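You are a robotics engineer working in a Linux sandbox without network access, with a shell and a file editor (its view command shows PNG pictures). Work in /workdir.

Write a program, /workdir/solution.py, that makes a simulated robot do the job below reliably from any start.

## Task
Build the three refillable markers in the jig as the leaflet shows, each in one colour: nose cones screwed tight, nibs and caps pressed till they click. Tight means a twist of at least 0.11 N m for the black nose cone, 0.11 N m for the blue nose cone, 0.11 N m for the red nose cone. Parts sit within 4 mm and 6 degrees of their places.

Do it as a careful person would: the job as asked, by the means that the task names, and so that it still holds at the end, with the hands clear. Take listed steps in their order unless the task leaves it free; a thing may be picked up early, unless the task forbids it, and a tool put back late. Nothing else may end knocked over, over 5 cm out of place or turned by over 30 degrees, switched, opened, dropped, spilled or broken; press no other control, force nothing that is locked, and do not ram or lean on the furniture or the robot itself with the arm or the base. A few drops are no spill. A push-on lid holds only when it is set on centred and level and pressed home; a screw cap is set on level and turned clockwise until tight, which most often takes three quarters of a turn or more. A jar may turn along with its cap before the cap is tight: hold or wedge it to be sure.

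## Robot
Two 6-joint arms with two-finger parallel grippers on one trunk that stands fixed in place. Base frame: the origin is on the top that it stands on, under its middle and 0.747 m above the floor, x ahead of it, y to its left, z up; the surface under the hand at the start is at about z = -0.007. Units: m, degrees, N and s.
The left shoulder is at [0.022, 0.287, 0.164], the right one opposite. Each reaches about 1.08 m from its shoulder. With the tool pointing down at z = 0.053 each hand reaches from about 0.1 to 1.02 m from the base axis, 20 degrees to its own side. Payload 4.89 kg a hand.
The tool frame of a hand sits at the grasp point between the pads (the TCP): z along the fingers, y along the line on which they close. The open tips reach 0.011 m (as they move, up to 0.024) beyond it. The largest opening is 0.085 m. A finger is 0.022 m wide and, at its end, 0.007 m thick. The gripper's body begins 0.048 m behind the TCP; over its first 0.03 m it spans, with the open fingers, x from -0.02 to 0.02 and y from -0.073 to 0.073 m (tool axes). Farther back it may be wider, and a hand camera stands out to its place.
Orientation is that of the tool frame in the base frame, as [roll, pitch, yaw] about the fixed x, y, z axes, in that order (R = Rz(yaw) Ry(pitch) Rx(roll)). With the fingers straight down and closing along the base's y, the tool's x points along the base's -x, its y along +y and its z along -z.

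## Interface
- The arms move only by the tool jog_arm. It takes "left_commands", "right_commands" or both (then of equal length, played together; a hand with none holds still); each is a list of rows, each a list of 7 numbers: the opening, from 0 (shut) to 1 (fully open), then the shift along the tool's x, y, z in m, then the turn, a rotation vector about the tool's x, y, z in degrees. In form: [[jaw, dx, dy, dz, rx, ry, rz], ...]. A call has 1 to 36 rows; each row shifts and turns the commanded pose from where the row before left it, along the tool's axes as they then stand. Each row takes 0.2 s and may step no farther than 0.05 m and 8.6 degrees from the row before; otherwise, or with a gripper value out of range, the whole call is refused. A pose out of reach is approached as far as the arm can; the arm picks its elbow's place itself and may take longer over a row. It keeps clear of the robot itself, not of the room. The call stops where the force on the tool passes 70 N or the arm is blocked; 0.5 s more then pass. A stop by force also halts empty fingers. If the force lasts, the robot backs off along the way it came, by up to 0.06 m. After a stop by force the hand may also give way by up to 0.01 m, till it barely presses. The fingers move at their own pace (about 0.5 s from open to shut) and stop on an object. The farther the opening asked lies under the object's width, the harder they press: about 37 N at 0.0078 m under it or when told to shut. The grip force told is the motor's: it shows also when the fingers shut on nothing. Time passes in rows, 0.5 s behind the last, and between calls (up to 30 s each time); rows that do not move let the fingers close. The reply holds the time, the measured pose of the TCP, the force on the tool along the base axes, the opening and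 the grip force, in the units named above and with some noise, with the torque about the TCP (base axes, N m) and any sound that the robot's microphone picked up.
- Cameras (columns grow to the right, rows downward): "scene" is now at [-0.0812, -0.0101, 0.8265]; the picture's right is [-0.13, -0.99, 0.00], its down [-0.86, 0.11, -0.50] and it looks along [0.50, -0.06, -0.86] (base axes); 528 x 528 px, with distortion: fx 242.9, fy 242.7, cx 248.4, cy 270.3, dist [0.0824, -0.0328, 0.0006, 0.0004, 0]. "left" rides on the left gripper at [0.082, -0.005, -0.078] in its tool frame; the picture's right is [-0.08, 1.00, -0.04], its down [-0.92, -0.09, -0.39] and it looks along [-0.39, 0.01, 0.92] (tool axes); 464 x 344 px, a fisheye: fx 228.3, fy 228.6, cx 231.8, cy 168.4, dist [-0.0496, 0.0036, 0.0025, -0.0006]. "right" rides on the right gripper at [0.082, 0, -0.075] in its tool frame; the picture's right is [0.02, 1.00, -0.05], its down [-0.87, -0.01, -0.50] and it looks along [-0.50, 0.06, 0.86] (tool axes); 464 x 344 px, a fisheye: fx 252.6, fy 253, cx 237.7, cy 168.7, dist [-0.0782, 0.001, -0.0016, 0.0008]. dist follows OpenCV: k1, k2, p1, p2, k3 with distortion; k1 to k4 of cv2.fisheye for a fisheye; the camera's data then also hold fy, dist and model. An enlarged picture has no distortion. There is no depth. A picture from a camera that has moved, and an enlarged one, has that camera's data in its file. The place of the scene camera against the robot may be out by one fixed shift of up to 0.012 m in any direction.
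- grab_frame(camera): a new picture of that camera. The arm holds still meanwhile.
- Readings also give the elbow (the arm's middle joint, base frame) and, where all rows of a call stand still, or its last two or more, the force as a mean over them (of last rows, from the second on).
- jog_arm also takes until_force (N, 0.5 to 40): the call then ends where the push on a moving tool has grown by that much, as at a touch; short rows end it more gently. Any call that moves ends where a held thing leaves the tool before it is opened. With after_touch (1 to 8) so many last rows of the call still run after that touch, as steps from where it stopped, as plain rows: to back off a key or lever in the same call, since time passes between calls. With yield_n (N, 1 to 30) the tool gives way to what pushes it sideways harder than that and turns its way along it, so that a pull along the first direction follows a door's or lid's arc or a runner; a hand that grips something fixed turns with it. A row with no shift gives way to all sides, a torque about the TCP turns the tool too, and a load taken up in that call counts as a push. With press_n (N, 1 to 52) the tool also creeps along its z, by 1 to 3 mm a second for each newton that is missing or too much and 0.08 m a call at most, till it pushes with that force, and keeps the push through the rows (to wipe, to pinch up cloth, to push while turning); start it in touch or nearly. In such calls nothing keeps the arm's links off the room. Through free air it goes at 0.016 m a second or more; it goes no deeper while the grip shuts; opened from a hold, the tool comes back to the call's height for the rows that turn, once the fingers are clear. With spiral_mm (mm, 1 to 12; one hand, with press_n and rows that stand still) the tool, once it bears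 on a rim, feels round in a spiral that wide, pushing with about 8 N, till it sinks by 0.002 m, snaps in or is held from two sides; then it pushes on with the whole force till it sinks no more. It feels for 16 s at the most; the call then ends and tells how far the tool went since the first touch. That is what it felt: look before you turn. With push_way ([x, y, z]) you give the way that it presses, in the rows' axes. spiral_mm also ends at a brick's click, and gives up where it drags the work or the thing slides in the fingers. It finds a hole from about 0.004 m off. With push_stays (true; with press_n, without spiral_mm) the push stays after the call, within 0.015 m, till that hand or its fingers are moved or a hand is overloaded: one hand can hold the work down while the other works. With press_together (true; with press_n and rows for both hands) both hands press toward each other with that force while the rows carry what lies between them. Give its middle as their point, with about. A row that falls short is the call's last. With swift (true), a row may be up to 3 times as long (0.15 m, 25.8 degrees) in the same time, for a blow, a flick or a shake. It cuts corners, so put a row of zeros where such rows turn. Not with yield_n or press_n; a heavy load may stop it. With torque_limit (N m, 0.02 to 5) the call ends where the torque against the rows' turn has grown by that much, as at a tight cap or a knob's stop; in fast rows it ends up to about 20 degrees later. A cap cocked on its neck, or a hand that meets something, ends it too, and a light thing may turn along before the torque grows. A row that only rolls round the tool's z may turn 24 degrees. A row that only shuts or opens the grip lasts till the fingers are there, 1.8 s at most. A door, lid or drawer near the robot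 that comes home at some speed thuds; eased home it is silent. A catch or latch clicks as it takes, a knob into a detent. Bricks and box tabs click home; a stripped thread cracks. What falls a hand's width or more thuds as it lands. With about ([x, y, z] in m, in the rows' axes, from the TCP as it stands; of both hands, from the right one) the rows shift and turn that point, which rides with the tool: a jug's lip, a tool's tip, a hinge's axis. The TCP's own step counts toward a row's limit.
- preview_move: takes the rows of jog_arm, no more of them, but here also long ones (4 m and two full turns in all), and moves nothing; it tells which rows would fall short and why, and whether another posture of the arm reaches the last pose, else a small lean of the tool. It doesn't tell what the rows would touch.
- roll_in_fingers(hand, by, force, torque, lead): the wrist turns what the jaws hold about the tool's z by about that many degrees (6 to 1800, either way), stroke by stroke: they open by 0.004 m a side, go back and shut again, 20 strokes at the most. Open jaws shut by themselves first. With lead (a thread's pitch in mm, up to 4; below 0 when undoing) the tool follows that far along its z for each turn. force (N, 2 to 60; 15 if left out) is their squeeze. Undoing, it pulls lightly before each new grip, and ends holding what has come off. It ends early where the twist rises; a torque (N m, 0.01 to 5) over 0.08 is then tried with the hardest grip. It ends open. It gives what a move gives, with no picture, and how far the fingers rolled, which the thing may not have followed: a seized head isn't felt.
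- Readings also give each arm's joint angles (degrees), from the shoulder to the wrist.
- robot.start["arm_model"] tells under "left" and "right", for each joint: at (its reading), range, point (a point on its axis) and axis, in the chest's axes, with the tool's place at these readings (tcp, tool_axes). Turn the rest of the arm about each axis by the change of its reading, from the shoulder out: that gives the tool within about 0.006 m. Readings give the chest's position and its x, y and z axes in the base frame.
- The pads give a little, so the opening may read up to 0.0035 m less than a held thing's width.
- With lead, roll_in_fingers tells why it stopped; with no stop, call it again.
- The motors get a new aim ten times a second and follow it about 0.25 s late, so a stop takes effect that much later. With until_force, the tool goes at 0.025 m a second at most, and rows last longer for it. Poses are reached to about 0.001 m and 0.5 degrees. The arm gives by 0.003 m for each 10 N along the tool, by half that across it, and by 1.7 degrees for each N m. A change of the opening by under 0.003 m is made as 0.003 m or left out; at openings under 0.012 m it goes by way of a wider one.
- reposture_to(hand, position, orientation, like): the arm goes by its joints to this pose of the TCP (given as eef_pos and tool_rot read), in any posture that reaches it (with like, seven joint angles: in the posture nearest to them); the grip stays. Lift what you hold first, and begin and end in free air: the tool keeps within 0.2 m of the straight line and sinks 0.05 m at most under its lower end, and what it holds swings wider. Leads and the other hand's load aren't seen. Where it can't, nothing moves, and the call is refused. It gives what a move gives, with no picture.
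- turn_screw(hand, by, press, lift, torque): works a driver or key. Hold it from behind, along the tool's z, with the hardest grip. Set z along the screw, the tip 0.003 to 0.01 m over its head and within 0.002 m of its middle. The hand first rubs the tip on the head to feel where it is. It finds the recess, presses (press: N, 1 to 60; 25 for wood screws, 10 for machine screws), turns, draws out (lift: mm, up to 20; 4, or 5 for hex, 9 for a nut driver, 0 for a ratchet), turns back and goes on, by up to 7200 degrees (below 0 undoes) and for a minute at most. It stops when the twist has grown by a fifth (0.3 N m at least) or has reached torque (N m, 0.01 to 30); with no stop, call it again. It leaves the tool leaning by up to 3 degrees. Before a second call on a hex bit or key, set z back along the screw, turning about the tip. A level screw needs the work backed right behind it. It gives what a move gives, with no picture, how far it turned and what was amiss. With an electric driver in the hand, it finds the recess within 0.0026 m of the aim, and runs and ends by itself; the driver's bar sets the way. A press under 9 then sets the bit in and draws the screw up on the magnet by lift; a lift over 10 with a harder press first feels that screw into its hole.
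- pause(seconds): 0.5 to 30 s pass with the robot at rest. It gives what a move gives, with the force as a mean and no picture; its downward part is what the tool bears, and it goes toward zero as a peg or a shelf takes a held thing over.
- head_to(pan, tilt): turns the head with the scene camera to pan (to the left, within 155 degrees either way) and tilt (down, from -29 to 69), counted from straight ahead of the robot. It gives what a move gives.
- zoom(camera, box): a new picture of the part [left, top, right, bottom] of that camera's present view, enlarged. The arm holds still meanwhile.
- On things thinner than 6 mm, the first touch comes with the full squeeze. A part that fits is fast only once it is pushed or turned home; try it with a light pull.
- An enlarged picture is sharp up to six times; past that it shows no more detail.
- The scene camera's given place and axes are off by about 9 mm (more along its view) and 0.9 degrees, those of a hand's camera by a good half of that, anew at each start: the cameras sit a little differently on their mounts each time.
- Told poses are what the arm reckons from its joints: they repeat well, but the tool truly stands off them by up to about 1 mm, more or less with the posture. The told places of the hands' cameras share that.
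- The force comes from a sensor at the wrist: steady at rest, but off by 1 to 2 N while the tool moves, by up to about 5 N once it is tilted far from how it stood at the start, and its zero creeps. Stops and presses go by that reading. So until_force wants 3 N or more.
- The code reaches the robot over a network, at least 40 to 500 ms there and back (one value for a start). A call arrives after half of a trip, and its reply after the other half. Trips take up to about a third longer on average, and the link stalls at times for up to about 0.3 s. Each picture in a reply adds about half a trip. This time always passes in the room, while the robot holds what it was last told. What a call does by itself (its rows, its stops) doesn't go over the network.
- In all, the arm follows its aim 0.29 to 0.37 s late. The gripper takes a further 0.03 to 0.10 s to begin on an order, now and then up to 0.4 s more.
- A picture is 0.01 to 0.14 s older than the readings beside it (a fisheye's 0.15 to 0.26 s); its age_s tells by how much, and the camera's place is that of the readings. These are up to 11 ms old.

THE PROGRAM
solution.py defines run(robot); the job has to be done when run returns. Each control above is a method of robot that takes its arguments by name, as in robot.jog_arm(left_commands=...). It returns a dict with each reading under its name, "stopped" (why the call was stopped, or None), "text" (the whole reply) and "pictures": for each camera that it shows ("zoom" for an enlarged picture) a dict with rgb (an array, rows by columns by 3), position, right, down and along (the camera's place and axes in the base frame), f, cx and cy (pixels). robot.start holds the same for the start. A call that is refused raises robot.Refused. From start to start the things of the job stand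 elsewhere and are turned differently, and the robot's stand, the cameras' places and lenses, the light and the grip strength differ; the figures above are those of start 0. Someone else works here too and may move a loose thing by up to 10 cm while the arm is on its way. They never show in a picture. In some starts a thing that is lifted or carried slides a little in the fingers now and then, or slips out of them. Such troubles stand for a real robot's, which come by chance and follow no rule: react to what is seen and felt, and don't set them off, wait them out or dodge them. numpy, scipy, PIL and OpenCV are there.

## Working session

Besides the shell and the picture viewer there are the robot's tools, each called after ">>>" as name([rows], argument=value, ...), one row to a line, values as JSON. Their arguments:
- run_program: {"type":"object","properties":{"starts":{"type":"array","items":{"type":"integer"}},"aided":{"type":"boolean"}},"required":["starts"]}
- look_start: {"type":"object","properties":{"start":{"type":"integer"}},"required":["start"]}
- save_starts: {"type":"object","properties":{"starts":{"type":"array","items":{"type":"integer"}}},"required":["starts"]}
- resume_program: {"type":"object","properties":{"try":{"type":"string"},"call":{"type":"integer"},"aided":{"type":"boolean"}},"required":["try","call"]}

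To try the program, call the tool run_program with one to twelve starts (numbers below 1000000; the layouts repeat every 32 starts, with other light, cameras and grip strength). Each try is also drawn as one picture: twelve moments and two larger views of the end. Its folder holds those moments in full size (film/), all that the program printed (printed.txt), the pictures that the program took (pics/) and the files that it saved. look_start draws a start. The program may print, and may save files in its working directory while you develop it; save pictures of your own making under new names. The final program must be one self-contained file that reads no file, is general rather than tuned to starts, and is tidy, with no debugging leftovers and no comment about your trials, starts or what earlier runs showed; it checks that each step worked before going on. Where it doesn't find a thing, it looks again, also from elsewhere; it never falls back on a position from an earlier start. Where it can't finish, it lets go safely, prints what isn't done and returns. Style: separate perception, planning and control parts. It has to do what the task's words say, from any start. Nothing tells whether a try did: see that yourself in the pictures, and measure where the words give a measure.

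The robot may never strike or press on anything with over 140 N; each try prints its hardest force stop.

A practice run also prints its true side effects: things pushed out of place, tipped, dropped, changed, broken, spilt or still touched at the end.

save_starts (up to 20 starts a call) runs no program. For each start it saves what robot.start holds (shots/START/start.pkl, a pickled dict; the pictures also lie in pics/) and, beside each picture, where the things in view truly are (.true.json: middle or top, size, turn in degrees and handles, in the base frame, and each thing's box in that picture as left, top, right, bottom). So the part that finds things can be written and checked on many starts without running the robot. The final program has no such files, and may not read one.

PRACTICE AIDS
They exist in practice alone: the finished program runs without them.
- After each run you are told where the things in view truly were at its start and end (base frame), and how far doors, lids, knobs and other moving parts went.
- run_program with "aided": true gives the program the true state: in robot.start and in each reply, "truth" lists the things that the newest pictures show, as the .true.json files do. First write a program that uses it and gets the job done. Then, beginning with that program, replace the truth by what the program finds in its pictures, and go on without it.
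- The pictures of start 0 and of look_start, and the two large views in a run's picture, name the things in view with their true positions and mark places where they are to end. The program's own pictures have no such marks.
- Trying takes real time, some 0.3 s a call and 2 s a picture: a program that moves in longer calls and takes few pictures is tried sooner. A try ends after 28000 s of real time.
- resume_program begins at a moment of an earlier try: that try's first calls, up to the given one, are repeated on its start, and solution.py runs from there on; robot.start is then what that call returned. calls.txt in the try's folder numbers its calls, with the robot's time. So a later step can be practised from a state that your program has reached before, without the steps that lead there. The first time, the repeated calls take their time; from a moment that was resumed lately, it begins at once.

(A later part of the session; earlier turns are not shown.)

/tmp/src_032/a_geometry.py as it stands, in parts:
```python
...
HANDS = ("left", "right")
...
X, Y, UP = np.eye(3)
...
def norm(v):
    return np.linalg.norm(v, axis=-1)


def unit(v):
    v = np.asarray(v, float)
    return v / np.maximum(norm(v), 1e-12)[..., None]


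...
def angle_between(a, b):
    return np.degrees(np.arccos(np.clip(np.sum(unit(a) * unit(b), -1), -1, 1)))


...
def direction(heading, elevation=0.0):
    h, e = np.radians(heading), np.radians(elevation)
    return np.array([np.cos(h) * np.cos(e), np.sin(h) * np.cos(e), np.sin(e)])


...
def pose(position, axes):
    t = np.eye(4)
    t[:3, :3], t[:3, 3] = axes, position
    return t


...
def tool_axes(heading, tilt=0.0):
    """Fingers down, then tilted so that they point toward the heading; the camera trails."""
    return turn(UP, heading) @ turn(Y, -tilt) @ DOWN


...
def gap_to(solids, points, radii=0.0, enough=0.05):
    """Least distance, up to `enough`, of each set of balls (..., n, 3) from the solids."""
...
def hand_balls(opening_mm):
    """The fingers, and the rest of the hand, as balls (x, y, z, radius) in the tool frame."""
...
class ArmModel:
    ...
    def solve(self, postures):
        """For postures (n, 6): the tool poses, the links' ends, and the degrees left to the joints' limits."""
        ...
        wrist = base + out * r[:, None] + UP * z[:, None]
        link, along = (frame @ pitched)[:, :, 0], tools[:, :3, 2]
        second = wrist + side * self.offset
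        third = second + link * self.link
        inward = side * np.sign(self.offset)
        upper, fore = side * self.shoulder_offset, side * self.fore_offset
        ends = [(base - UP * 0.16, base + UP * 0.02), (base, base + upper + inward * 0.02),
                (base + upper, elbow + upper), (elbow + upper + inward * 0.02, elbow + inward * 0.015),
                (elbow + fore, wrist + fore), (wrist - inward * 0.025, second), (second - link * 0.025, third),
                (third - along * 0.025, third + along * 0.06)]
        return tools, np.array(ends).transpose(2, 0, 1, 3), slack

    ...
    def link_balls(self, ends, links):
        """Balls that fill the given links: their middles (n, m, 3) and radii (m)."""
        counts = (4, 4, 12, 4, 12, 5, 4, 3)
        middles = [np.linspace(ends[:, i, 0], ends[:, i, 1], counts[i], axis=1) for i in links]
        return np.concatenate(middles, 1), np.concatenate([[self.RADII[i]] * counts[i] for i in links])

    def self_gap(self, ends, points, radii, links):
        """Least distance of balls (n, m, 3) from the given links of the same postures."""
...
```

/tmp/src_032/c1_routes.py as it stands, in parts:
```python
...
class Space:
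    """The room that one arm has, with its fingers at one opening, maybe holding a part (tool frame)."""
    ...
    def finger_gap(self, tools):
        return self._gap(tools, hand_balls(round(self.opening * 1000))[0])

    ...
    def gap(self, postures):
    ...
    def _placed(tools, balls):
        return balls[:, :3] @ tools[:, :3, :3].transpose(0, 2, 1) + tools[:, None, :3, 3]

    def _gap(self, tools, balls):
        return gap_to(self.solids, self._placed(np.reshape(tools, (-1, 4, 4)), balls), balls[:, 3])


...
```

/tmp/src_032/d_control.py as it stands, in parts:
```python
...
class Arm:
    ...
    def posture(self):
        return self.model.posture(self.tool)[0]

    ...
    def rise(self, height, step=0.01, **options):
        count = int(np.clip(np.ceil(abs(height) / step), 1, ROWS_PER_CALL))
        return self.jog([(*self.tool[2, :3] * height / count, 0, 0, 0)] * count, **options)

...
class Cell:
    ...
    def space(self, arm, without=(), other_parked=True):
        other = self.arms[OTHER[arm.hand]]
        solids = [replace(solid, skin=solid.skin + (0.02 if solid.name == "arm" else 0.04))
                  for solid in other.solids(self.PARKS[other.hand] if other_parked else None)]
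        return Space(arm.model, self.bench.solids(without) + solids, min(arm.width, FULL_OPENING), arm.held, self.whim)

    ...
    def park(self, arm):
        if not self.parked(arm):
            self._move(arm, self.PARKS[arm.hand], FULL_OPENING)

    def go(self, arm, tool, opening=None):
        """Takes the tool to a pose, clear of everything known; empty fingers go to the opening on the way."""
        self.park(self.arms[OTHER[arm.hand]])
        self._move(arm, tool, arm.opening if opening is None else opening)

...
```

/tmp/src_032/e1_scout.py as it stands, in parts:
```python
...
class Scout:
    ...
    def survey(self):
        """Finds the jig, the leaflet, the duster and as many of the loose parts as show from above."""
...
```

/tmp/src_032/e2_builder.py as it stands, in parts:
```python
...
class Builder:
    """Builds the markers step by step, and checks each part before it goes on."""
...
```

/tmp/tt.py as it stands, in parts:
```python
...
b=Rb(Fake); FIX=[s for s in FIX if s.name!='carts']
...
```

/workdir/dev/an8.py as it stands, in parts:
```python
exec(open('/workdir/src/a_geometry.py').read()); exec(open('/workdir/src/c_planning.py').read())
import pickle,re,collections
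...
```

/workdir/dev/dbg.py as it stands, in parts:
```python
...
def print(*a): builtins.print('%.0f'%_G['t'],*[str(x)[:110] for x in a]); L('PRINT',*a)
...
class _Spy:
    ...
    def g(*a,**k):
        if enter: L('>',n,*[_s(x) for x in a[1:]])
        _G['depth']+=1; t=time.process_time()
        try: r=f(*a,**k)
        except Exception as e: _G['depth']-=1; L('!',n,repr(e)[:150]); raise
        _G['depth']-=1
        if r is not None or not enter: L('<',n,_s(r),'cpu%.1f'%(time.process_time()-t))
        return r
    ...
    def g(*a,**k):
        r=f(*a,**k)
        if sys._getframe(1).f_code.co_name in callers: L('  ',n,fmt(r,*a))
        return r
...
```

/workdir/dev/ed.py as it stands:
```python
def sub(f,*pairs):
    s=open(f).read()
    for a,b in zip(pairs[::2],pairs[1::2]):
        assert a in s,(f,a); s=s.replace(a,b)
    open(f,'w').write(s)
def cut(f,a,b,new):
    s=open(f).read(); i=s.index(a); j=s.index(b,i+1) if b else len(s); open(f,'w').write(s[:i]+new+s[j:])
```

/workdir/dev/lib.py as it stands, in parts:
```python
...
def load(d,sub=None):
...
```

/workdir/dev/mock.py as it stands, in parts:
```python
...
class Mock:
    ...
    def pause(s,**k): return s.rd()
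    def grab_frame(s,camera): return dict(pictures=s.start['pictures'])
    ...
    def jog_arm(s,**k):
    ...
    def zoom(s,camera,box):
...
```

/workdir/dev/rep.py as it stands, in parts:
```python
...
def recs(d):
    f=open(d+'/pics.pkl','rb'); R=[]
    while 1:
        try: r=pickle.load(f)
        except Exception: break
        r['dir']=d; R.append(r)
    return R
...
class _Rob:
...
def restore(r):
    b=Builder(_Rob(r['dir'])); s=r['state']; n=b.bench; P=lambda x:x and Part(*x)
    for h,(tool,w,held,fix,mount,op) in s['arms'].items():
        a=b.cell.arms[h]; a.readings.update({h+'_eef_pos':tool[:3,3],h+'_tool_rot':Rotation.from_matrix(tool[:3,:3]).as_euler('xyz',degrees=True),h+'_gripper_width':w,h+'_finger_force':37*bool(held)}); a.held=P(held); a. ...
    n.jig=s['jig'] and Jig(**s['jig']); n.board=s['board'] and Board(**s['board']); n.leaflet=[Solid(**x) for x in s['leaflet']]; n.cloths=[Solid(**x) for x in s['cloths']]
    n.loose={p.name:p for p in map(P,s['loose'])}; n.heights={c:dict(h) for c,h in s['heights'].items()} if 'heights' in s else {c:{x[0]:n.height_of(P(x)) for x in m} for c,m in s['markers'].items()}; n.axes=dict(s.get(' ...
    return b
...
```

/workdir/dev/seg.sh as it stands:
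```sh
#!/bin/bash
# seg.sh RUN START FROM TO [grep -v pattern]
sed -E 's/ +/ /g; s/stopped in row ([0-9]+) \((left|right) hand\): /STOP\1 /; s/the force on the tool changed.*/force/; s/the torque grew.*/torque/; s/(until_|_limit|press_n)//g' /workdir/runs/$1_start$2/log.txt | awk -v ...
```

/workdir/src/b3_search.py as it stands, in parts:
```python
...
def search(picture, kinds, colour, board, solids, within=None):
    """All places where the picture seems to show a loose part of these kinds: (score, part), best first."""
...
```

```bash
cd /workdir && sed -i 's/return best\[1\] if best\[0\] > 0.2 else None/return best[1] if best[0] > 0.25 else None/' src/b3_search.py && grep -n "0.25 else" src/b3_search.py; grep -c leant runs/03[012]_*/log.txt | grep -v ':0'; grep -c "out of reach" runs/03[012]_*/log.txt | grep -v ':0'; W=260 dev/seg.sh 031 10 55 70
```

```text
26:    return best[1] if best[0] > 0.25 else None
runs/031_start10/log.txt:3
runs/031_start6/log.txt:4
runs/032_start14/log.txt:1
runs/032_start10/log.txt:20
 #55 jog l 2 [.2927 .1666 .0387] 11.9 F [1.3 -1.7 .2] M -.03 w .0249 38.4
 #56 jog l 4 [.2928 .166 .0735] 12.0 F [.9 -1.7 -.6] M -.06 w .0249 38.3
 #56 > insert left
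 #57 jog l 27 [.3451 -.1623 .1245] 8.7 F [-1.4 1.5 -.1] M -.2 w .0249 38.2
 #57 > see_target left red
 #58 pic 25 see_target left d0.11 el25
 #58 fit_outlines 1.00 n56 [-.4 -.2 -.1] <black dot [ .3413 -.0122 .0454] ax[. . 1.] >
 #58 < see_target [-.0004 -.0002 -. ]
 #58 > see_held left
 #59 pic 26 see_held left d0.12 el-8
 #59 fit_held [.778 <red barrel [ .3567 -.1723 .1098] ax[ .01 -. 1. ] err[ .7 -.3 .8] tilt0>] was err[ .7 -. .9] tilt0
 #59 < see_held .0004123
 #60 jog l 4 [.3428 -.162 .1216] 8.5 F [-2.0 1.1 -.1] M -.12 w .0249 38.4
 #61 jog l 2 [.3438 -.1625 .1141] 8.4 F [-2.4 1.8 .1] M -.17 w .0249 38.2
 #62 jog l 2 [.3427 -.1621 .114] 8.5 F [-2.5 1.9 .4] M -.18 w .0249 38.6
 #63 jog l 2 [.3428 -.1621 .115] 8.5 F [-2.2 2.0 .3] M -.21 w .0249 38.7
 #64 jog l 20 {force: 4} [.3432 -.1625 .0851] 8.5 F [-1.8 2.1 -.6] M -.22 w .0249 38.4
 #65 jog l 15 {force: 4} [.3433 -.1628 .0764] 8.6 F [-2.7 1.3 -.2] M -.06 w .0249 38.2 the left forearm leant on something up to 14 N STOP13 force
 #65 > let_go left .03587
 #66 jog l 2 [.3433 -.163 .0768] 8.6 F [-2.4 1.2 .0] M -.06 w .036 .1 the left forearm leant on something up to 6 N
 #67 jog l 7 [.3434 -.1622 .1428] 8.6 F [-2.1 1.9 -.2] M -.23 w .036 .0 the left forearm leant on something up to 5 N
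 #67 < let_go <red barrel [ .355 -.1729 .0618] ax[-. . 1.] err[ -1. -.9 -47.2] tilt0>
 #67 < insert False
 #67 > see_marker red
 #68 jog l 7 [.3242 -.1504 .164] 13.6 F [-.8 .6 -.3] M -.12 w .0853 .1
 #69 pic 27 see_marker left d0.17 el30
 #70 jog l 12 [.3592 -.1343 .1646] -57.2 F [.1 -1.8 -1.1] M -.1 w .0853 .1
```

```bash
cd /workdir && cat /tmp/t25.py; ls runs/031_start10 runs/031_start10/film; cat runs/031_start10/calls.txt | sed -n 60,70p | cut -c1-300
```

```text
exec(open('/workdir/dev/rep.py').read())
R=recs('/workdir/runs/032_start14'); r=[r for r in R if r['tag']=='confirm' and r['call']<560][-1]; b=restore(r); part=b.bench.loose['black nib']; a=b.cell.arms['right']
a.held=part.moved(np.linalg.inv(shifted(a.tool,-UP*HOVER))); del b.bench.loose['black nib']; a.readings['right_gripper_width']=0.0084; a.opening=0
print('left',b.cell.arms['left'].tool[:3,3],'leaflet',[(x.centre,x.skin) for x in b.bench.leaflet]); print([t for x in R for n,t in x.get('truth',{}).items() if 'leaflet' in n][::8])
def go(arm,tool,opening=None):
    sp=b.cell.space(arm,other_parked=False); route=find_route(sp,arm.tool,tool); print(np.array(route))
    def follow(T):
        for i,t in enumerate(T):
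            p=a.model.posture(t); g=sorted((round(float(replace(sp,solids=[x]).gap(p)[0]),3),x.name) for x in sp.solids); print(i+1,p[0].round(3),g[:2],replace(sp,solids=[]).gap(p))
    arm.follow=follow; arm.travel(route); raise SystemExit
b.cell.go=go; b.line_up(a)
runs/031_start10:
calls.txt
film
film.png
log.txt
pics
pics.pkl
printed.txt
solution.py
start.pkl

runs/031_start10/film:
00_0s.png
01_43s.png
02_103s.png
03_160s.png
04_242s.png
05_347s.png
06_487s.png
07_676s.png
08_926s.png
09_1084s.png
10_1267s.png
11_1424s.png
60 123.4 s jog_arm
61 124.6 s jog_arm
62 125.7 s jog_arm
63 126.8 s jog_arm
64 131.6 s jog_arm
65 134.7 s jog_arm
66 136.1 s jog_arm
67 138.2 s jog_arm
68 140.4 s jog_arm
69 140.5 s zoom
70 143.8 s jog_arm
```

```bash
cd /workdir && cat > /tmp/t30.py <<'E'
exec(open('/workdir/dev/rep.py').read())
R=recs('/workdir/runs/031_start10'); r=[r for r in R if r['tag']=='see_held' and r['call']<65][-1]; b=restore(r); a=b.cell.arms['left']
tool=a.tool.copy(); tool[:3,3]=[.3433,-.1628,.0764]; p=a.model.posture(tool); print(p); T,ends,sl=a.model.solve(p); print(ends[0],sl)
sp=b.cell.space(a,other_parked=False)
for l in range(1,8):
    P,rr=a.model.link_balls(ends,(l,)); print(l,sorted((round(float(gap_to([s],P,rr,0.2)[0]),3),s.name) for s in sp.solids)[:4])
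print({n:(p.centre,p.axis) for n,p in b.bench.loose.items() if 'cart' in n or 'barrel' in n})
T={}
for x in R:
    if x['call']<66: T.update(x.get('truth',{}))
for n,t in T.items(): print(n,t.get('centre'),t.get('size'),t.get('tilt'))
E
export OMP_NUM_THREADS=1; timeout 300 python /tmp/t30.py
```

```text
[[  0.3433  -0.1628   0.0764 -60.7575  16.0476   8.7443]]
[[[ 0.06    0.42    0.0038]
  [ 0.06    0.42    0.1838]]

 [[ 0.06    0.42    0.1638]
  [-0.0742  0.3366  0.1638]]

 [[-0.0572  0.3471  0.1638]
  [ 0.093   0.1055  0.4795]]

 [[ 0.076   0.0949  0.4795]
  [ 0.1975  0.1704  0.4795]]

 [[ 0.2042  0.1746  0.4795]
  [ 0.2614  0.0827  0.1028]]

 [[ 0.2886  0.0996  0.1028]
  [ 0.1536  0.0157  0.1028]]

 [[ 0.1471  0.0261  0.081 ]
  [ 0.1793 -0.0258  0.19  ]]

 [[ 0.1624 -0.0116  0.2017]
  [ 0.22   -0.0598  0.1618]]] [35.9524]
1 [(0.026, "arm's foot"), (0.076, "arm's foot"), (0.094, "arm's foot"), (0.101, 'table')]
2 [(0.066, "arm's foot"), (0.102, "arm's foot"), (0.109, "arm's foot"), (0.112, 'post')]
3 [(0.084, 'post'), (0.152, 'arm'), (0.18, 'arm'), (0.2, 'arm')]
4 [(0.025, 'black barrel'), (0.038, 'cradle'), (0.043, 'cradle'), (0.055, 'board')]
5 [(0.02, 'black barrel'), (0.033, 'post'), (0.034, 'cradle'), (0.035, 'cradle')]
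6 [(0.026, 'post'), (0.04, 'table'), (0.042, 'board'), (0.047, 'post')]
7 [(0.074, 'post'), (0.108, 'arm'), (0.108, 'post'), (0.109, 'post')]
{'black cartridge': (array([0.4368, 0.2169, 0.0613]), array([ 0.002 , -0.0025,  1.    ])), 'black barrel': (array([0.2713, 0.1032, 0.0237]), array([-0.9955,  0.0945, -0.001 ])), 'blue cartridge': (array([0.4245, 0.0893, 0.0613]), array([-0.0021, -0.0016,  1.    ])), 'blue barrel': (array([0.284 , 0.2312, 0.0236]), array([ 0.9954, -0.0962,  0.0014])), 'red cartridge': (array([0.4307, 0.1529, 0.0613]), array([0.0031, 0.0007, 1.    ]))}
black barrel [0.272, 0.104, 0.024] [0.025, 0.025, 0.099] 90
black ink cartridge [0.436, 0.217, 0.061] [0.016, 0.016, 0.107] 0
blue barrel [0.284, 0.232, 0.024] [0.025, 0.025, 0.099] 90
blue ink cartridge [0.424, 0.089, 0.061] [0.016, 0.016, 0.107] 0
red barrel [0.356, -0.172, 0.109] [0.025, 0.025, 0.099] 0
red ink cartridge [0.43, 0.153, 0.061] [0.016, 0.016, 0.107] 0
black nose cone [0.265, -0.164, 0.018] [0.029, 0.029, 0.039] 90
black felt nib [0.177, -0.449, 0.009] [0.01, 0.01, 0.034] 90
black broad cap [0.269, -0.282, 0.018] [0.028, 0.028, 0.04] 90
blue nose cone [0.461, -0.106, 0.019] [0.029, 0.029, 0.039] 90
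blue felt nib [0.496, -0.404, 0.0] [0.01, 0.01, 0.034] 90
blue broad cap [0.323, -0.441, 0.018] [0.028, 0.028, 0.04] 90
red nose cone [0.411, -0.367, 0.019] [0.029, 0.029, 0.039] 90
red felt nib [0.432, -0.164, 0.009] [0.01, 0.01, 0.034] 90
red broad cap [0.17, -0.314, 0.018] [0.028, 0.028, 0.04] 90
marker jig [0.357, -0.093, 0.025] [0.227, 0.069, 0.041] 0
duster [0.291, -0.628, 0.014] None None
refillable marker leaflet [0.635, 0.081, 0.128] [0.42, 0.193, 0.265] 0
marker parts board [0.337, -0.091, 0.016] [0.75, 0.316, 0.042] 0
```

```bash
cd /workdir && cat > solution.py <<'E'
import cv2, numpy as np
def run(robot):
    s=robot.start
    print(s['text'][:900])
    r=robot.grab_frame(camera='scene'); cv2.imwrite('scene.png',r['pictures']['scene']['rgb'][:,:,::-1])
    for t in r.get('truth',[]): print(t['name'],t.get('centre'),t.get('tilt'))
    r=robot.zoom(camera='scene',box=[120,170,340,390]); cv2.imwrite('z1.png',r['pictures']['zoom']['rgb'][:,:,::-1])
    r=robot.grab_frame(camera='right'); cv2.imwrite('right.png',r['pictures']['right']['rgb'][:,:,::-1])
    r=robot.pause(seconds=1); print(r['text'][-300:])
E
```

```text
(no output)
```

>>> resume_program(try="031_start10", call=65, aided=true)

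```text
start 10: the program ran to its end; ended at 137 s after 4 calls; force stops 0; side effects: rm barrel black is still touched; rm barrel red is still touched; picture: runs/033_start10/film.png
truly, at the start (base frame, m): black barrel middle [0.272, 0.104, 0.024], turned 84.0 degrees; black ink cartridge middle [0.436, 0.217, 0.061], turned 49.0 degrees; blue barrel middle [0.284, 0.232, 0.024], turned -96.0 degrees; blue ink cartridge middle [0.424, 0.089, 0.061], turned 137.0 degrees; red barrel middle [0.278, 0.168, 0.024], turned -96.0 degrees; red ink cartridge middle [0.43, 0.153, 0.061], turned -133.0 degrees; black nose cone middle [0.262, -0.166, 0.019], turned 115.0 degrees; black felt nib middle [0.177, -0.45, 0.009], turned 3.0 degrees; black broad cap middle [0.269, -0.285, 0.018], turned 1.0 degrees; blue nose cone middle [0.462, -0.104, 0.019], turned 162.0 degrees; blue felt nib middle [0.464, -0.416, 0.009], turned -7.0 degrees; blue broad cap middle [0.323, -0.444, 0.018], turned -178.0 degrees; red nose cone middle [0.41, -0.365, 0.019], turned 28.0 degrees; red felt nib middle [0.432, -0.164, 0.009], turned 5.0 degrees; red broad cap middle [0.167, -0.314, 0.018], turned 87.0 degrees; refillable marker leaflet middle [0.635, 0.081, 0.128], turned -96.0 degrees
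truly, at the end (base frame, m): black barrel middle [0.272, 0.104, 0.024], turned 84.0 degrees; black ink cartridge middle [0.436, 0.217, 0.061], turned 49.0 degrees; blue barrel middle [0.284, 0.232, 0.024], turned -96.0 degrees; blue ink cartridge middle [0.424, 0.089, 0.061], turned 137.0 degrees; red barrel middle [0.355, -0.172, 0.062], turned -130.0 degrees; red ink cartridge middle [0.43, 0.153, 0.061], turned -133.0 degrees; black nose cone middle [0.265, -0.164, 0.018], turned 26.0 degrees; black felt nib middle [0.177, -0.449, 0.009], turned 87.0 degrees; black broad cap middle [0.269, -0.282, 0.018], turned 89.0 degrees; blue nose cone middle [0.461, -0.106, 0.019], turned -110.0 degrees; blue felt nib middle [0.496, -0.404, 0.0], turned 13.0 degrees; blue broad cap middle [0.323, -0.441, 0.018], turned 94.0 degrees; red nose cone middle [0.411, -0.367, 0.019], turned -61.0 degrees; red felt nib middle [0.432, -0.164, 0.009], turned 91.0 degrees; red broad cap middle [0.17, -0.314, 0.018], turned -2.0 degrees; marker jig middle [0.357, -0.093, 0.025], turned -96.0 degrees
time_s: 134.7
left_eef_pos: [0.3436, -0.1627, 0.0764]
left_tool_rot: [179.8, 62.5, 140.0]
left_ft_force: [-2.7, 1.3, -0.2]
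left_ft_torque: [-0.12, 0.01, -0.06]
left_gripper_width: 0.0249
left_finger_force: 37.8
left_joint angles: [58.2, 42.4, 0.0, 121.9, 225.5, 106.2, 8.6]
left_elbow: [0.2051, 0.1729, 0.4781]
right_eef_pos: [0.3596, -0.4703, 0.4995]
right_tool_rot: [179.8, 0.1, 159.9]
right_ft_force: [0.4, 0.6, -0.4]
right_ft_torque: [-0.1, 0.05, 0.0]
right_gripper_width: 0.0853
right_finger_force: 0.0
right_joint angles: [-35.9, -23.8, 0.0, 85.0, 61.2, 89.8, -15.8]
right_elbow: [-0.0751, -0.314, 0.5531]
left joints allow a turn about the tool's z of: [180.0, -160.0]
the left forearm leant on something, up to 14 N
chest position: [0.0, 0.0, 0.1638]
chest axes: [[1.0, 0.0, 0.0001], [0.0, 1.0, 0.0], [-0.0001, 0.0, 1.0]]
head pan, tilt: [-8.1, 59.9]
stopped in row 13 (left hand): the force 
black barrel [0.272, 0.104, 0.024] 90
black ink cartridge [0.436, 0.217, 0.061] 0
blue barrel [0.284, 0.232, 0.024] 90
blue ink cartridge [0.424, 0.089, 0.061] 0
red barrel [0.355, -0.172, 0.062] 1
red ink cartridge [0.43, 0.153, 0.061] 0
black nose cone [0.265, -0.164, 0.018] 90
black felt nib [0.177, -0.449, 0.009] 90
black broad cap [0.269, -0.282, 0.018] 90
blue nose cone [0.461, -0.106, 0.019] 90
blue felt nib [0.496, -0.404, 0.0] 90
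blue broad cap [0.323, -0.441, 0.018] 90
red nose cone [0.411, -0.367, 0.019] 90
red felt nib [0.432, -0.164, 0.009] 90
red broad cap [0.17, -0.314, 0.018] 90
marker jig [0.357, -0.093, 0.025] 0
ger_force: 0.0
right_joint angles: [-35.9, -23.8, 0.0, 85.0, 61.2, 89.8, -15.8]
right_elbow: [-0.0751, -0.314, 0.5531]
the left forearm leant on something, up to 6 N
chest position: [0.0, 0.0, 0.1638]
chest axes: [[1.0, 0.0, 0.0001], [0.0, 1.0, 0.0], [-0.0001, 0.0, 1.0]]
head pan, tilt: [-8.1, 59.9]
```

```bash
cd /workdir && python - <<'E'
import cv2,numpy as np,glob
d='runs/033_start10/'; print(glob.glob(d+'*'),glob.glob(d+'film/*'))
ims=[cv2.resize(cv2.imread(d+n),(700,700)) for n in ('z1.png','right.png')]
cv2.imwrite('v/a.png',(255*(np.hstack(ims)/255)**0.7).astype(np.uint8))
E
```

```text
['runs/033_start10/film', 'runs/033_start10/calls.txt', 'runs/033_start10/solution.py', 'runs/033_start10/scene.png', 'runs/033_start10/z1.png', 'runs/033_start10/printed.txt', 'runs/033_start10/pics', 'runs/033_start10/film.png', 'runs/033_start10/right.png'] ['runs/033_start10/film/04_51s.png', 'runs/033_start10/film/06_72s.png', 'runs/033_start10/film/07_95s.png', 'runs/033_start10/film/05_57s.png', 'runs/033_start10/film/10_135s.png', 'runs/033_start10/film/03_31s.png', 'runs/033_start10/film/00_0s.png', 'runs/033_start10/film/01_8s.png', 'runs/033_start10/film/08_110s.png', 'runs/033_start10/film/09_122s.png', 'runs/033_start10/film/02_24s.png', 'runs/033_start10/film/11_137s.png']
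```

View /workdir/v/a.png

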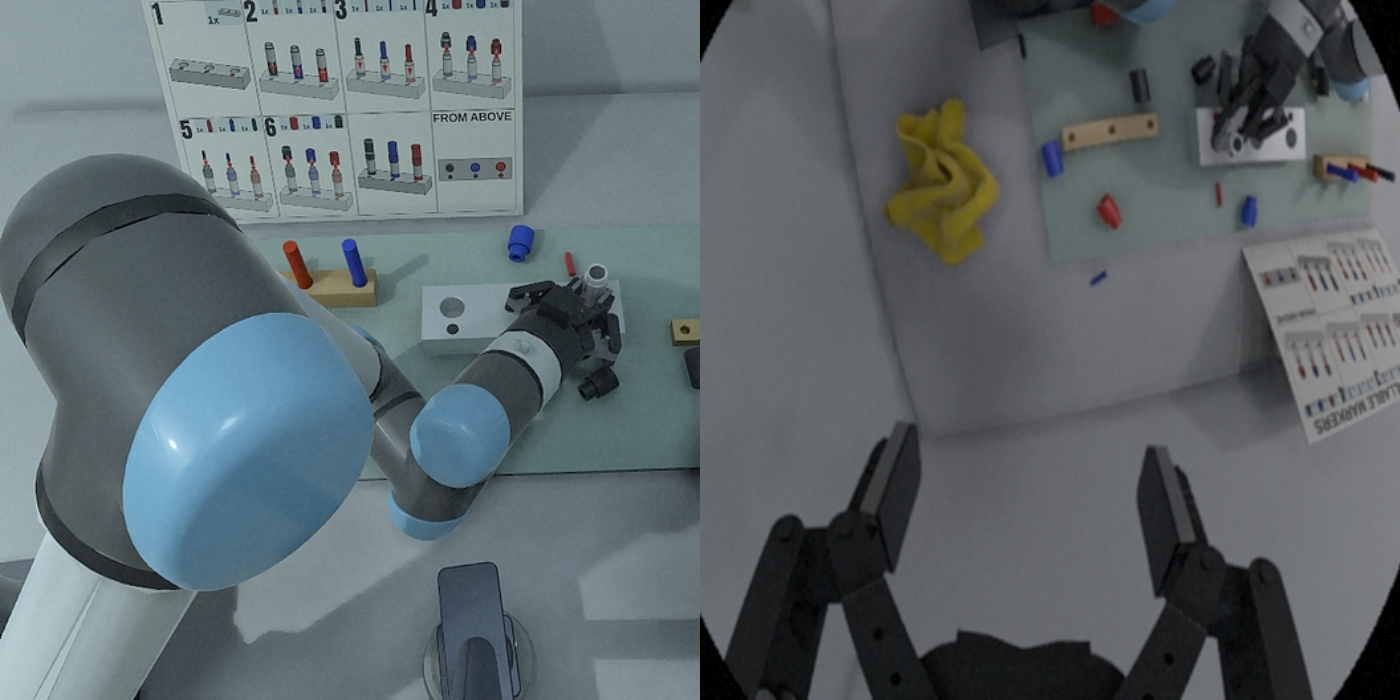

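View /workdir/runs/033_start10/film.png

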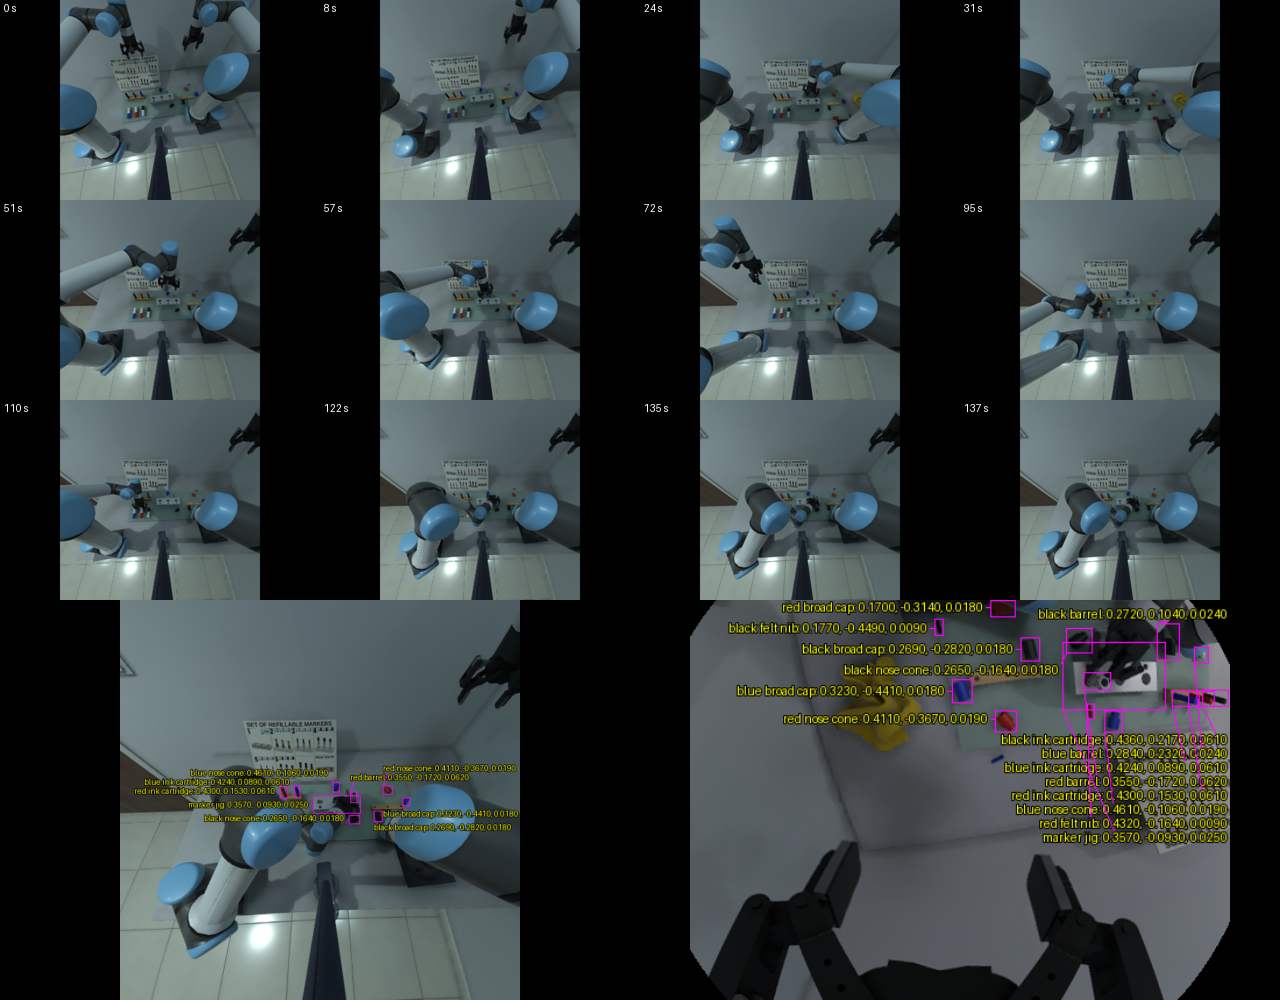

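```bash
cd /workdir && cat src/*.py > solution.py && cat >> solution.py <<'E'

import pickle
def run(robot):
    b=Builder(robot); b.scout.survey(); cell=b.cell; rng=np.random.default_rng(3)
    pickle.dump({k:v for k,v in robot.start.items()},open('start.pkl','wb'))
    arm=cell.arms['left']; table=b.bench.board.table
    for pitch,swing,r in ((-60,0,0.3),(-60,40,0.45),(-90,0,0.3),(-120,0,0.33),(-30,65,0.33),(0,70,0.4),(40,70,0.4),(80,60,0.45)):
        best=None
        for x in np.arange(0.2,0.75,0.02):
            for y in np.arange(0.35,0.9,0.02):
                p=np.array([x,y,0.3,pitch,swing,0.]); T,e,s=arm.model.solve(p)
                low=min(e[0,l,:,2].min()-arm.model.RADII[l] for l in (4,5,6,7)); p[2]-=low-table-0.045
                T,e,s=arm.model.solve(p); w=e[0,4,1]
                c=abs(norm(w[:2]-arm.model.base[:2])-r)+abs(e[0,4:,1,1].mean()-0.52)
                if (best is None or c<best[0]) and cell.space(arm).gap(p)[0]>0.012: best=(c,T[0])
        if best is None: print('skip',pitch,swing); continue
        try: cell.go(arm,best[1])
        except Trouble as t: print(t); continue
        for i in range(35):
            rep=robot.jog_arm(left_commands=[[1.0,*[float(v) for v in arm.tool[2,:3]*-0.002],0,0,0]]); arm.readings.update(rep)
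            if 'leant' in rep['text'] or rep['stopped'] or norm(arm.force)>12: break
        T,e,s=arm.model.solve(arm.posture); d=unit(e[0,4,1]-e[0,4,0])
        print(pitch,swing,'wrist',e[0,4,1].round(3),'fore',round(angle_between(d,-UP)),'gaps',[round(1000*(e[0,l,:,2].min()-arm.model.RADII[l]-table)) for l in (4,5,6,7)],round(1000*cell.space(arm).gap(arm.posture)[0]),[y for y in rep['text'].split('\n') if 'leant' in y],arm.force)
        arm.rise(0.08)
    cell.park(arm); out=[]
    for hand in HANDS:
        arm=cell.arms[hand]; sg=1 if hand=='left' else -1
        cell.go(arm,pose((0.4,0.42*sg,0.3),tool_axes(0)),0.02)
        sp=Space(arm.model,b.bench.stand,0.02); n=0
        while n<(60 if hand=='left' else 200):
            hd=direction(rng.uniform(-30,70)*-sg); z=rng.choice([0.02,0.06,0.12,0.2]); ang=[rng.uniform(-60,70),rng.uniform(-50,60)*np.sign(arm.model.offset),rng.uniform(-170,170)]
            rs=np.arange(0.5,0.03,-0.004); P=np.array([[*(arm.model.base[:2]+hd[:2]*r),z,*ang] for r in rs]); g=sp.gap(P)
            k=np.argmax(g<0)
            if k<22 or g[k]<-0.5 or k+8>len(P): continue
            P=np.vstack([np.linspace(arm.posture,P[k-20],8)[1:],P[k-19:k+8]]); T=arm.model.solve(P)[0]
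            M=[np.linalg.inv(a)@c for a,c in zip([arm.tool,*T],T)]
            rows=[[0.02/0.085]+[float(v) for v in np.r_[m[:3,3],Rotation.from_matrix(m[:3,:3]).as_rotvec(degrees=True)]] for m in M]
            try: rep=robot.preview_move(**{hand+'_commands':rows})
            except robot.Refused as e: continue
            n+=1; out.append((hand,P,{k:v for k,v in rep.items() if k!='pictures'}))
            if n<3: print(rep['text'][:600],list(rep))
    pickle.dump(out,open('prev.pkl','wb'))
E
```

```text
(no output)
```

>>> run_program(starts=[10], aided=true)

```text
start 10: the program ran to its end; ended at 245 s after 409 calls; force stops 0; side effects: none; picture: runs/034_start10/film.png
truly, at the start (base frame, m): black barrel middle [0.272, 0.104, 0.024], turned 84.0 degrees; black ink cartridge middle [0.436, 0.217, 0.061], turned 49.0 degrees; blue barrel middle [0.284, 0.232, 0.024], turned -96.0 degrees; blue ink cartridge middle [0.424, 0.089, 0.061], turned 137.0 degrees; red barrel middle [0.278, 0.168, 0.024], turned -96.0 degrees; red ink cartridge middle [0.43, 0.153, 0.061], turned -133.0 degrees; black nose cone middle [0.262, -0.166, 0.019], turned 115.0 degrees; black felt nib middle [0.177, -0.45, 0.009], turned 3.0 degrees; black broad cap middle [0.269, -0.285, 0.018], turned 1.0 degrees; blue nose cone middle [0.462, -0.104, 0.019], turned 162.0 degrees; blue felt nib middle [0.464, -0.416, 0.009], turned -7.0 degrees; blue broad cap middle [0.323, -0.444, 0.018], turned -178.0 degrees; red nose cone middle [0.41, -0.365, 0.019], turned 28.0 degrees; red felt nib middle [0.432, -0.164, 0.009], turned 5.0 degrees; red broad cap middle [0.167, -0.314, 0.018], turned 87.0 degrees; refillable marker leaflet middle [0.635, 0.081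, 0.128], turned -96.0 degrees
truly, at the end (base frame, m): black barrel middle [0.272, 0.104, 0.024], turned 84.0 degrees; black ink cartridge middle [0.436, 0.217, 0.061], turned 49.0 degrees; blue barrel middle [0.284, 0.232, 0.024], turned -96.0 degrees; blue ink cartridge middle [0.424, 0.089, 0.061], turned 137.0 degrees; red barrel middle [0.278, 0.168, 0.024], turned -96.0 degrees; red ink cartridge middle [0.43, 0.153, 0.061], turned -133.0 degrees; black nose cone middle [0.262, -0.166, 0.019], turned 115.0 degrees; black felt nib middle [0.177, -0.45, 0.009], turned 3.0 degrees; black broad cap middle [0.269, -0.285, 0.018], turned 1.0 degrees; blue nose cone middle [0.462, -0.104, 0.019], turned 162.0 degrees; blue felt nib middle [0.464, -0.416, 0.009], turned -7.0 degrees; blue broad cap middle [0.323, -0.444, 0.018], turned -178.0 degrees; red nose cone middle [0.41, -0.365, 0.019], turned 28.0 degrees; red felt nib middle [0.432, -0.164, 0.009], turned 5.0 degrees; red broad cap middle [0.167, -0.314, 0.018], turned 87.0 degrees; duster middle [0.291, -0.628, 0.014], its own corners [[0.203, -0.665, -0.002], [0.211, -0.565, -0.002], [0.395, -0.582, -0.002], [0.292, -0.748, -0.001]], 30% lying open
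-60 0 wrist [0.311 0.575 0.064] fore 2 gaps [25, 23, 1, 80] -19 ['the left forearm leant on something, up to 21 N'] [-2.3  3.5  1.8]
-60 40 wrist [0.476 0.585 0.064] fore 18 gaps [25, 23, 1, 86] -7 ['the left forearm leant on something, up to 9 N'] [-1.4  2.5  2.1]
-90 0 wrist [0.311 0.591 0.064] fore 1 gaps [25, 23, -2, 123] -1000 ['the left forearm leant on something, up to 45 N'] [-2.9  4.3  1.6]
-120 0 wrist [0.539 0.682 0.058] fore 29 gaps [19, 17, -5, 90] -1000 ['the left forearm leant on something, up to 14 N'] [-2.1  4.2  2.3]
skip -30 65
skip 0 70
skip 40 70
skip 80 60
left hand would fall short: row 30, 31, 32, 33, 34 (row 30: the arm would meet the robot's body; short by 0.005 m and 1.0 degrees; no clear posture reaches the last pose from here; it does with the tool turned by [-11.0, 10.0, 0.0] degrees about the base axes) ['stopped', 'text', 'left hand would fall short', 'truth', 'pictures']
left hand would fall short: row 24, 25, 26, 27, 28, 29, 30, 31, 32, 33, 34 (row 24: the arm would meet the robot's body; short by 0.004 m and 1.0 degrees; no clear posture reaches the last pose from here) ['stopped', 'text', 'left hand would fall short', 'truth', 'pictures']
right hand would fall short: row 33, 34 (row 33: the arm would meet the robot's body; short by 0.006 m and 3.0 degrees; no clear posture reaches the last pose from here) ['stopped', 'text', 'right hand would fall short', 'truth', 'pictures']
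right hand would fall short: row 30, 31, 32, 33, 34 (row 30: the arm would meet the robot's body; short by 0.005 m and 1.0 degrees; no clear posture reaches the last pose from here) ['stopped', 'text', 'right hand would fall short', 'truth', 'pictures']
```

```bash
cd /workdir && python - <<'E'
exec(open('dev/ed.py').read())
sub('src/a_geometry.py',"""                (elbow + fore, wrist + fore), (wrist - inward * 0.025, second), (second - link * 0.025, third),
                (third - along * 0.025, third + along * 0.06)]""","""                (elbow + fore, wrist + fore + unit(wrist - elbow) * 0.03), (wrist - inward * 0.025, second),
                (second - link * 0.025, third), (third - along * 0.025, third + along * 0.06)]""")
E
cat > /tmp/t31.py <<'E'
exec(open('/workdir/dev/rep.py').read())
import re
d='/workdir/runs/034_start10'; b=Builder(_Rob(d)); O=pickle.load(open(d+'/prev.pkl','rb'))
rows=[];why={}
for hand,P,rep in O:
    a=b.cell.arms[hand].model; sp=Space(a,b.bench.stand,0.02); m=re.search(r'\(row (\d+): ([^;]*); short by ([\d.]+) m and ([\d.]+)',rep['text'])
    why[m and m[2]]=why.get(m and m[2],0)+1
    if not m: continue
    k=int(m[1])-1
    if k<8: continue
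    k=max(7,k-int(round(float(m[3])/0.004)))
    p=P[k:k+1]; T,e,s=a.solve(p); f,body=hand_balls(20); g=sp.gap(p)[0]
    if g<-0.002: continue
    G=lambda B,l:int(1000*a.self_gap(e,sp._placed(T,B),B[:,3],l)[0]); W,wr=a.link_balls(e,(5,6,7))
    rows.append((round(g*1000),hand[0],round(norm(p[0,:2]-a.base[:2]),3),p[0,2:].round(2).tolist(),'cam',[G(body[-1:],(l,)) for l in range(5)],'body',[G(body[-11:-1],(l,)) for l in range(5)],'fing',G(f,(0,1)),'wr',[int(1000*a.self_gap(e,W,wr,(l,))[0]) for l in range(3)],'stand',int(1000*min(sp._gap(T,body)[0],gap_to(sp.solids,W,wr)[0])),int(1000*sp.finger_gap(T)[0]),m[2][-10:]))
print(why,len(rows))
for r in sorted(rows,reverse=True)[:45]: print(*r)
E
export OMP_NUM_THREADS=1; timeout 300 python /tmp/t31.py
```

```text
{"the arm would meet the robot's body": 251, None: 9} 43
18 r 0.136 [0.06, 69.44, -19.43, -16.36] cam [113, 82, 91, 317, 99] body [109, 112, 132, 358, 56] fing 39 wr [193, 175, 160] stand 50 34 bot's body
14 r 0.132 [0.06, 69.74, -21.97, 94.95] cam [149, 158, 205, 401, 53] body [103, 103, 129, 380, 53] fing 35 wr [190, 172, 158] stand 39 28 bot's body
14 r 0.132 [0.06, 65.93, -22.46, 75.26] cam [134, 137, 185, 375, 36] body [101, 99, 125, 382, 52] fing 34 wr [181, 167, 151] stand 50 30 bot's body
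14 r 0.132 [0.06, 54.46, -26.08, -62.06] cam [111, 61, 75, 384, 134] body [92, 94, 121, 388, 47] fing 32 wr [148, 148, 126] stand 50 27 bot's body
14 r 0.132 [0.06, 41.03, -24.24, -43.15] cam [84, 29, 43, 375, 117] body [83, 78, 93, 393, 48] fing 33 wr [111, 115, 98] stand 50 26 bot's body
14 r 0.132 [0.06, 32.96, -33.78, -97.46] cam [108, 81, 96, 461, 137] body [67, 63, 99, 395, 33] fing 33 wr [72, 76, 64] stand 50 36 bot's body
14 l 0.132 [0.06, 64.31, 18.74, 50.51] cam [126, 69, 83, 354, 138] body [100, 98, 123, 382, 56] fing 33 wr [176, 162, 148] stand 46 28 bot's body
14 l 0.132 [0.06, 52.36, 33.95, 5.84] cam [60, 47, 78, 337, 56] body [88, 94, 120, 376, 39] fing 34 wr [129, 130, 110] stand 50 30 bot's body
14 l 0.132 [0.06, 36.57, 17.64, -43.82] cam [44, 42, 89, 361, 40] body [82, 63, 81, 393, 54] fing 36 wr [98, 105, 89] stand 50 28 bot's body
14 l 0.132 [0.06, 33.88, 25.94, 112.16] cam [139, 104, 118, 472, 155] body [75, 64, 90, 395, 44] fing 33 wr [88, 93, 79] stand 50 37 bot's body
10 r 0.128 [0.06, 49.38, -26.11, 97.77] cam [133, 135, 188, 419, 44] body [84, 82, 108, 390, 47] fing 28 wr [130, 133, 112] stand 50 31 bot's body
10 r 0.128 [0.06, 42.59, -20.51, -144.71] cam [161, 143, 157, 493, 162] body [82, 71, 92, 390, 52] fing 31 wr [113, 118, 100] stand 50 36 bot's body
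10 l 0.216 [0.12, -5.84, -1.65, -77.42] cam [51, 47, 83, 423, 76] body [89, 47, 61, 398, 70] fing 50 wr [57, 70, 59] stand 50 50 bot's body
10 l 0.128 [0.06, 53.9, 35.08, -163.94] cam [160, 181, 213, 491, 108] body [85, 76, 107, 382, 38] fing 31 wr [127, 128, 109] stand 47 29 bot's body
7 r 0.192 [0.06, 13.65, 0.81, 64.38] cam [38, 24, 61, 408, 71] body [82, 43, 57, 398, 70] fing 50 wr [51, 61, 50] stand 50 50 bot's body
7 r 0.128 [0.06, 32.55, -26.53, 66.7] cam [67, 69, 131, 385, 16] body [69, 59, 86, 395, 38] fing 29 wr [80, 85, 72] stand 50 34 bot's body
6 r 0.124 [0.06, 56.83, -14.53, 143.37] cam [139, 154, 183, 473, 115] body [84, 68, 83, 382, 59] fing 25 wr [143, 133, 124] stand 50 28 bot's body
6 r 0.124 [0.06, 45.29, -35.43, 146.67] cam [155, 166, 207, 482, 89] body [72, 60, 89, 392, 37] fing 33 wr [98, 101, 86] stand 50 29 bot's body
5 l 0.264 [0.12, -1.35, -20.25, 57.43] cam [176, 58, 84, 389, 188] body [123, 42, 59, 396, 86] fing 47 wr [53, 67, 56] stand 50 50 bot's body
4 r 0.172 [0.06, 15.39, -4.87, -75.87] cam [146, 44, 66, 425, 171] body [83, 40, 56, 398, 65] fing 46 wr [53, 63, 52] stand 50 43 bot's body
4 r 0.128 [0.02, 34.43, -30.15, -96.97] cam [115, 98, 112, 474, 140] body [68, 74, 105, 398, 37] fing 29 wr [62, 59, 50] stand 43 4 bot's body
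4 r 0.124 [0.06, 26.23, -23.11, -157.55] cam [152, 135, 151, 509, 150] body [51, 35, 69, 396, 48] fing 31 wr [61, 69, 58] stand 50 31 bot's body
3 r 0.124 [0.06, 52.39, -32.14, 73.92] cam [115, 115, 175, 383, 12] body [77, 81, 112, 390, 34] fing 24 wr [125, 128, 108] stand 50 28 bot's body
2 r 0.192 [0.12, 67.16, 5.26, -39.49] cam [178, 101, 109, 307, 162] body [131, 81, 95, 345, 81] fing 20 wr [197, 166, 175] stand 50 50 bot's body
2 r 0.156 [0.06, 18.9, -9.03, 71.68] cam [40, 37, 87, 406, 53] body [79, 39, 55, 397, 61] fing 42 wr [57, 68, 57] stand 50 48 bot's body
2 r 0.128 [0.06, 35.4, -20.66, 3.21] cam [35, 11, 39, 347, 70] body [80, 60, 82, 385, 51] fing 35 wr [92, 98, 84] stand 50 28 bot's body
2 r 0.12 [0.06, 55.07, -24.77, -51.7] cam [97, 43, 57, 369, 127] body [82, 83, 106, 388, 49] fing 20 wr [139, 137, 120] stand 50 25 bot's body
1 r 0.224 [0.06, 37.5, 15.99, -59.77] cam [181, 65, 90, 383, 187] body [120, 45, 61, 392, 84] fing 34 wr [89, 95, 82] stand 50 50 bot's body
1 r 0.184 [0.02, 32.37, 7.03, -149.2] cam [183, 128, 146, 505, 192] body [77, 23, 37, 398, 75] fing 58 wr [45, 51, 41] stand 50 34 bot's body
1 l 0.188 [0.12, 52.8, -4.24, 53.63] cam [175, 88, 106, 336, 175] body [121, 69, 83, 367, 78] fing 21 wr [177, 149, 157] stand 50 50 bot's body
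1 l 0.128 [0.02, 56.19, 25.92, -117.18] cam [153, 174, 219, 452, 65] body [90, 104, 121, 393, 46] fing 28 wr [139, 135, 114] stand 31 1 bot's body
0 r 0.176 [0.12, 48.0, 0.85, -105.71] cam [200, 114, 134, 414, 198] body [109, 63, 77, 373, 75] fing 20 wr [168, 143, 150] stand 50 50 bot's body
0 r 0.172 [0.12, 0.98, -10.36, 60.52] cam [26, 30, 80, 385, 51] body [70, 42, 58, 394, 60] fing 37 wr [69, 84, 71] stand 50 50 bot's body
0 l 0.264 [0.12, 13.12, -23.3, -59.87] cam [61, 10, 25, 388, 119] body [106, 53, 67, 390, 89] fing 49 wr [80, 91, 80] stand 50 50 bot's body
0 l 0.204 [0.06, 35.41, -10.02, -92.03] cam [74, 61, 88, 431, 104] body [114, 44, 60, 392, 79] fing 33 wr [91, 97, 85] stand 50 50 bot's body
-1 r 0.296 [0.12, 27.22, 33.86, 59.21] cam [85, 9, 23, 381, 138] body [127, 55, 71, 388, 97] fing 73 wr [91, 99, 88] stand 50 50 bot's body
-1 r 0.264 [0.12, 1.96, 22.08, -62.8] cam [185, 66, 93, 390, 194] body [122, 35, 55, 394, 88] fing 40 wr [56, 71, 60] stand 50 50 bot's body
-1 r 0.24 [0.06, 41.06, 21.5, 128.99] cam [117, 98, 112, 478, 152] body [125, 40, 59, 391, 88] fing 34 wr [83, 88, 77] stand 50 50 bot's body
-1 r 0.176 [0.2, 27.88, 0.66, 73.98] cam [91, 97, 126, 346, 90] body [119, 77, 91, 353, 77] fing 17 wr [182, 163, 174] stand 50 50 bot's body
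-1 r 0.176 [0.12, 33.37, 0.13, -80.32] cam [173, 79, 101, 389, 186] body [103, 52, 66, 380, 73] fing 21 wr [139, 125, 129] stand 50 50 bot's body
-1 r 0.116 [0.2, 35.89, -25.47, 46.82] cam [103, 117, 151, 312, 33] body [79, 75, 103, 349, 54] fing 17 wr [164, 154, 167] stand 50 50 bot's body
-2 r 0.176 [0.2, 0.57, 0.4, 161.56] cam [153, 140, 156, 473, 158] body [95, 61, 75, 360, 74] fing 28 wr [146, 132, 138] stand 50 50 bot's body
-2 r 0.176 [0.2, -4.6, -0.25, -66.47] cam [154, 66, 87, 368, 178] body [92, 53, 67, 380, 73] fing 21 wr [135, 125, 130] stand 50 50 bot's body
```

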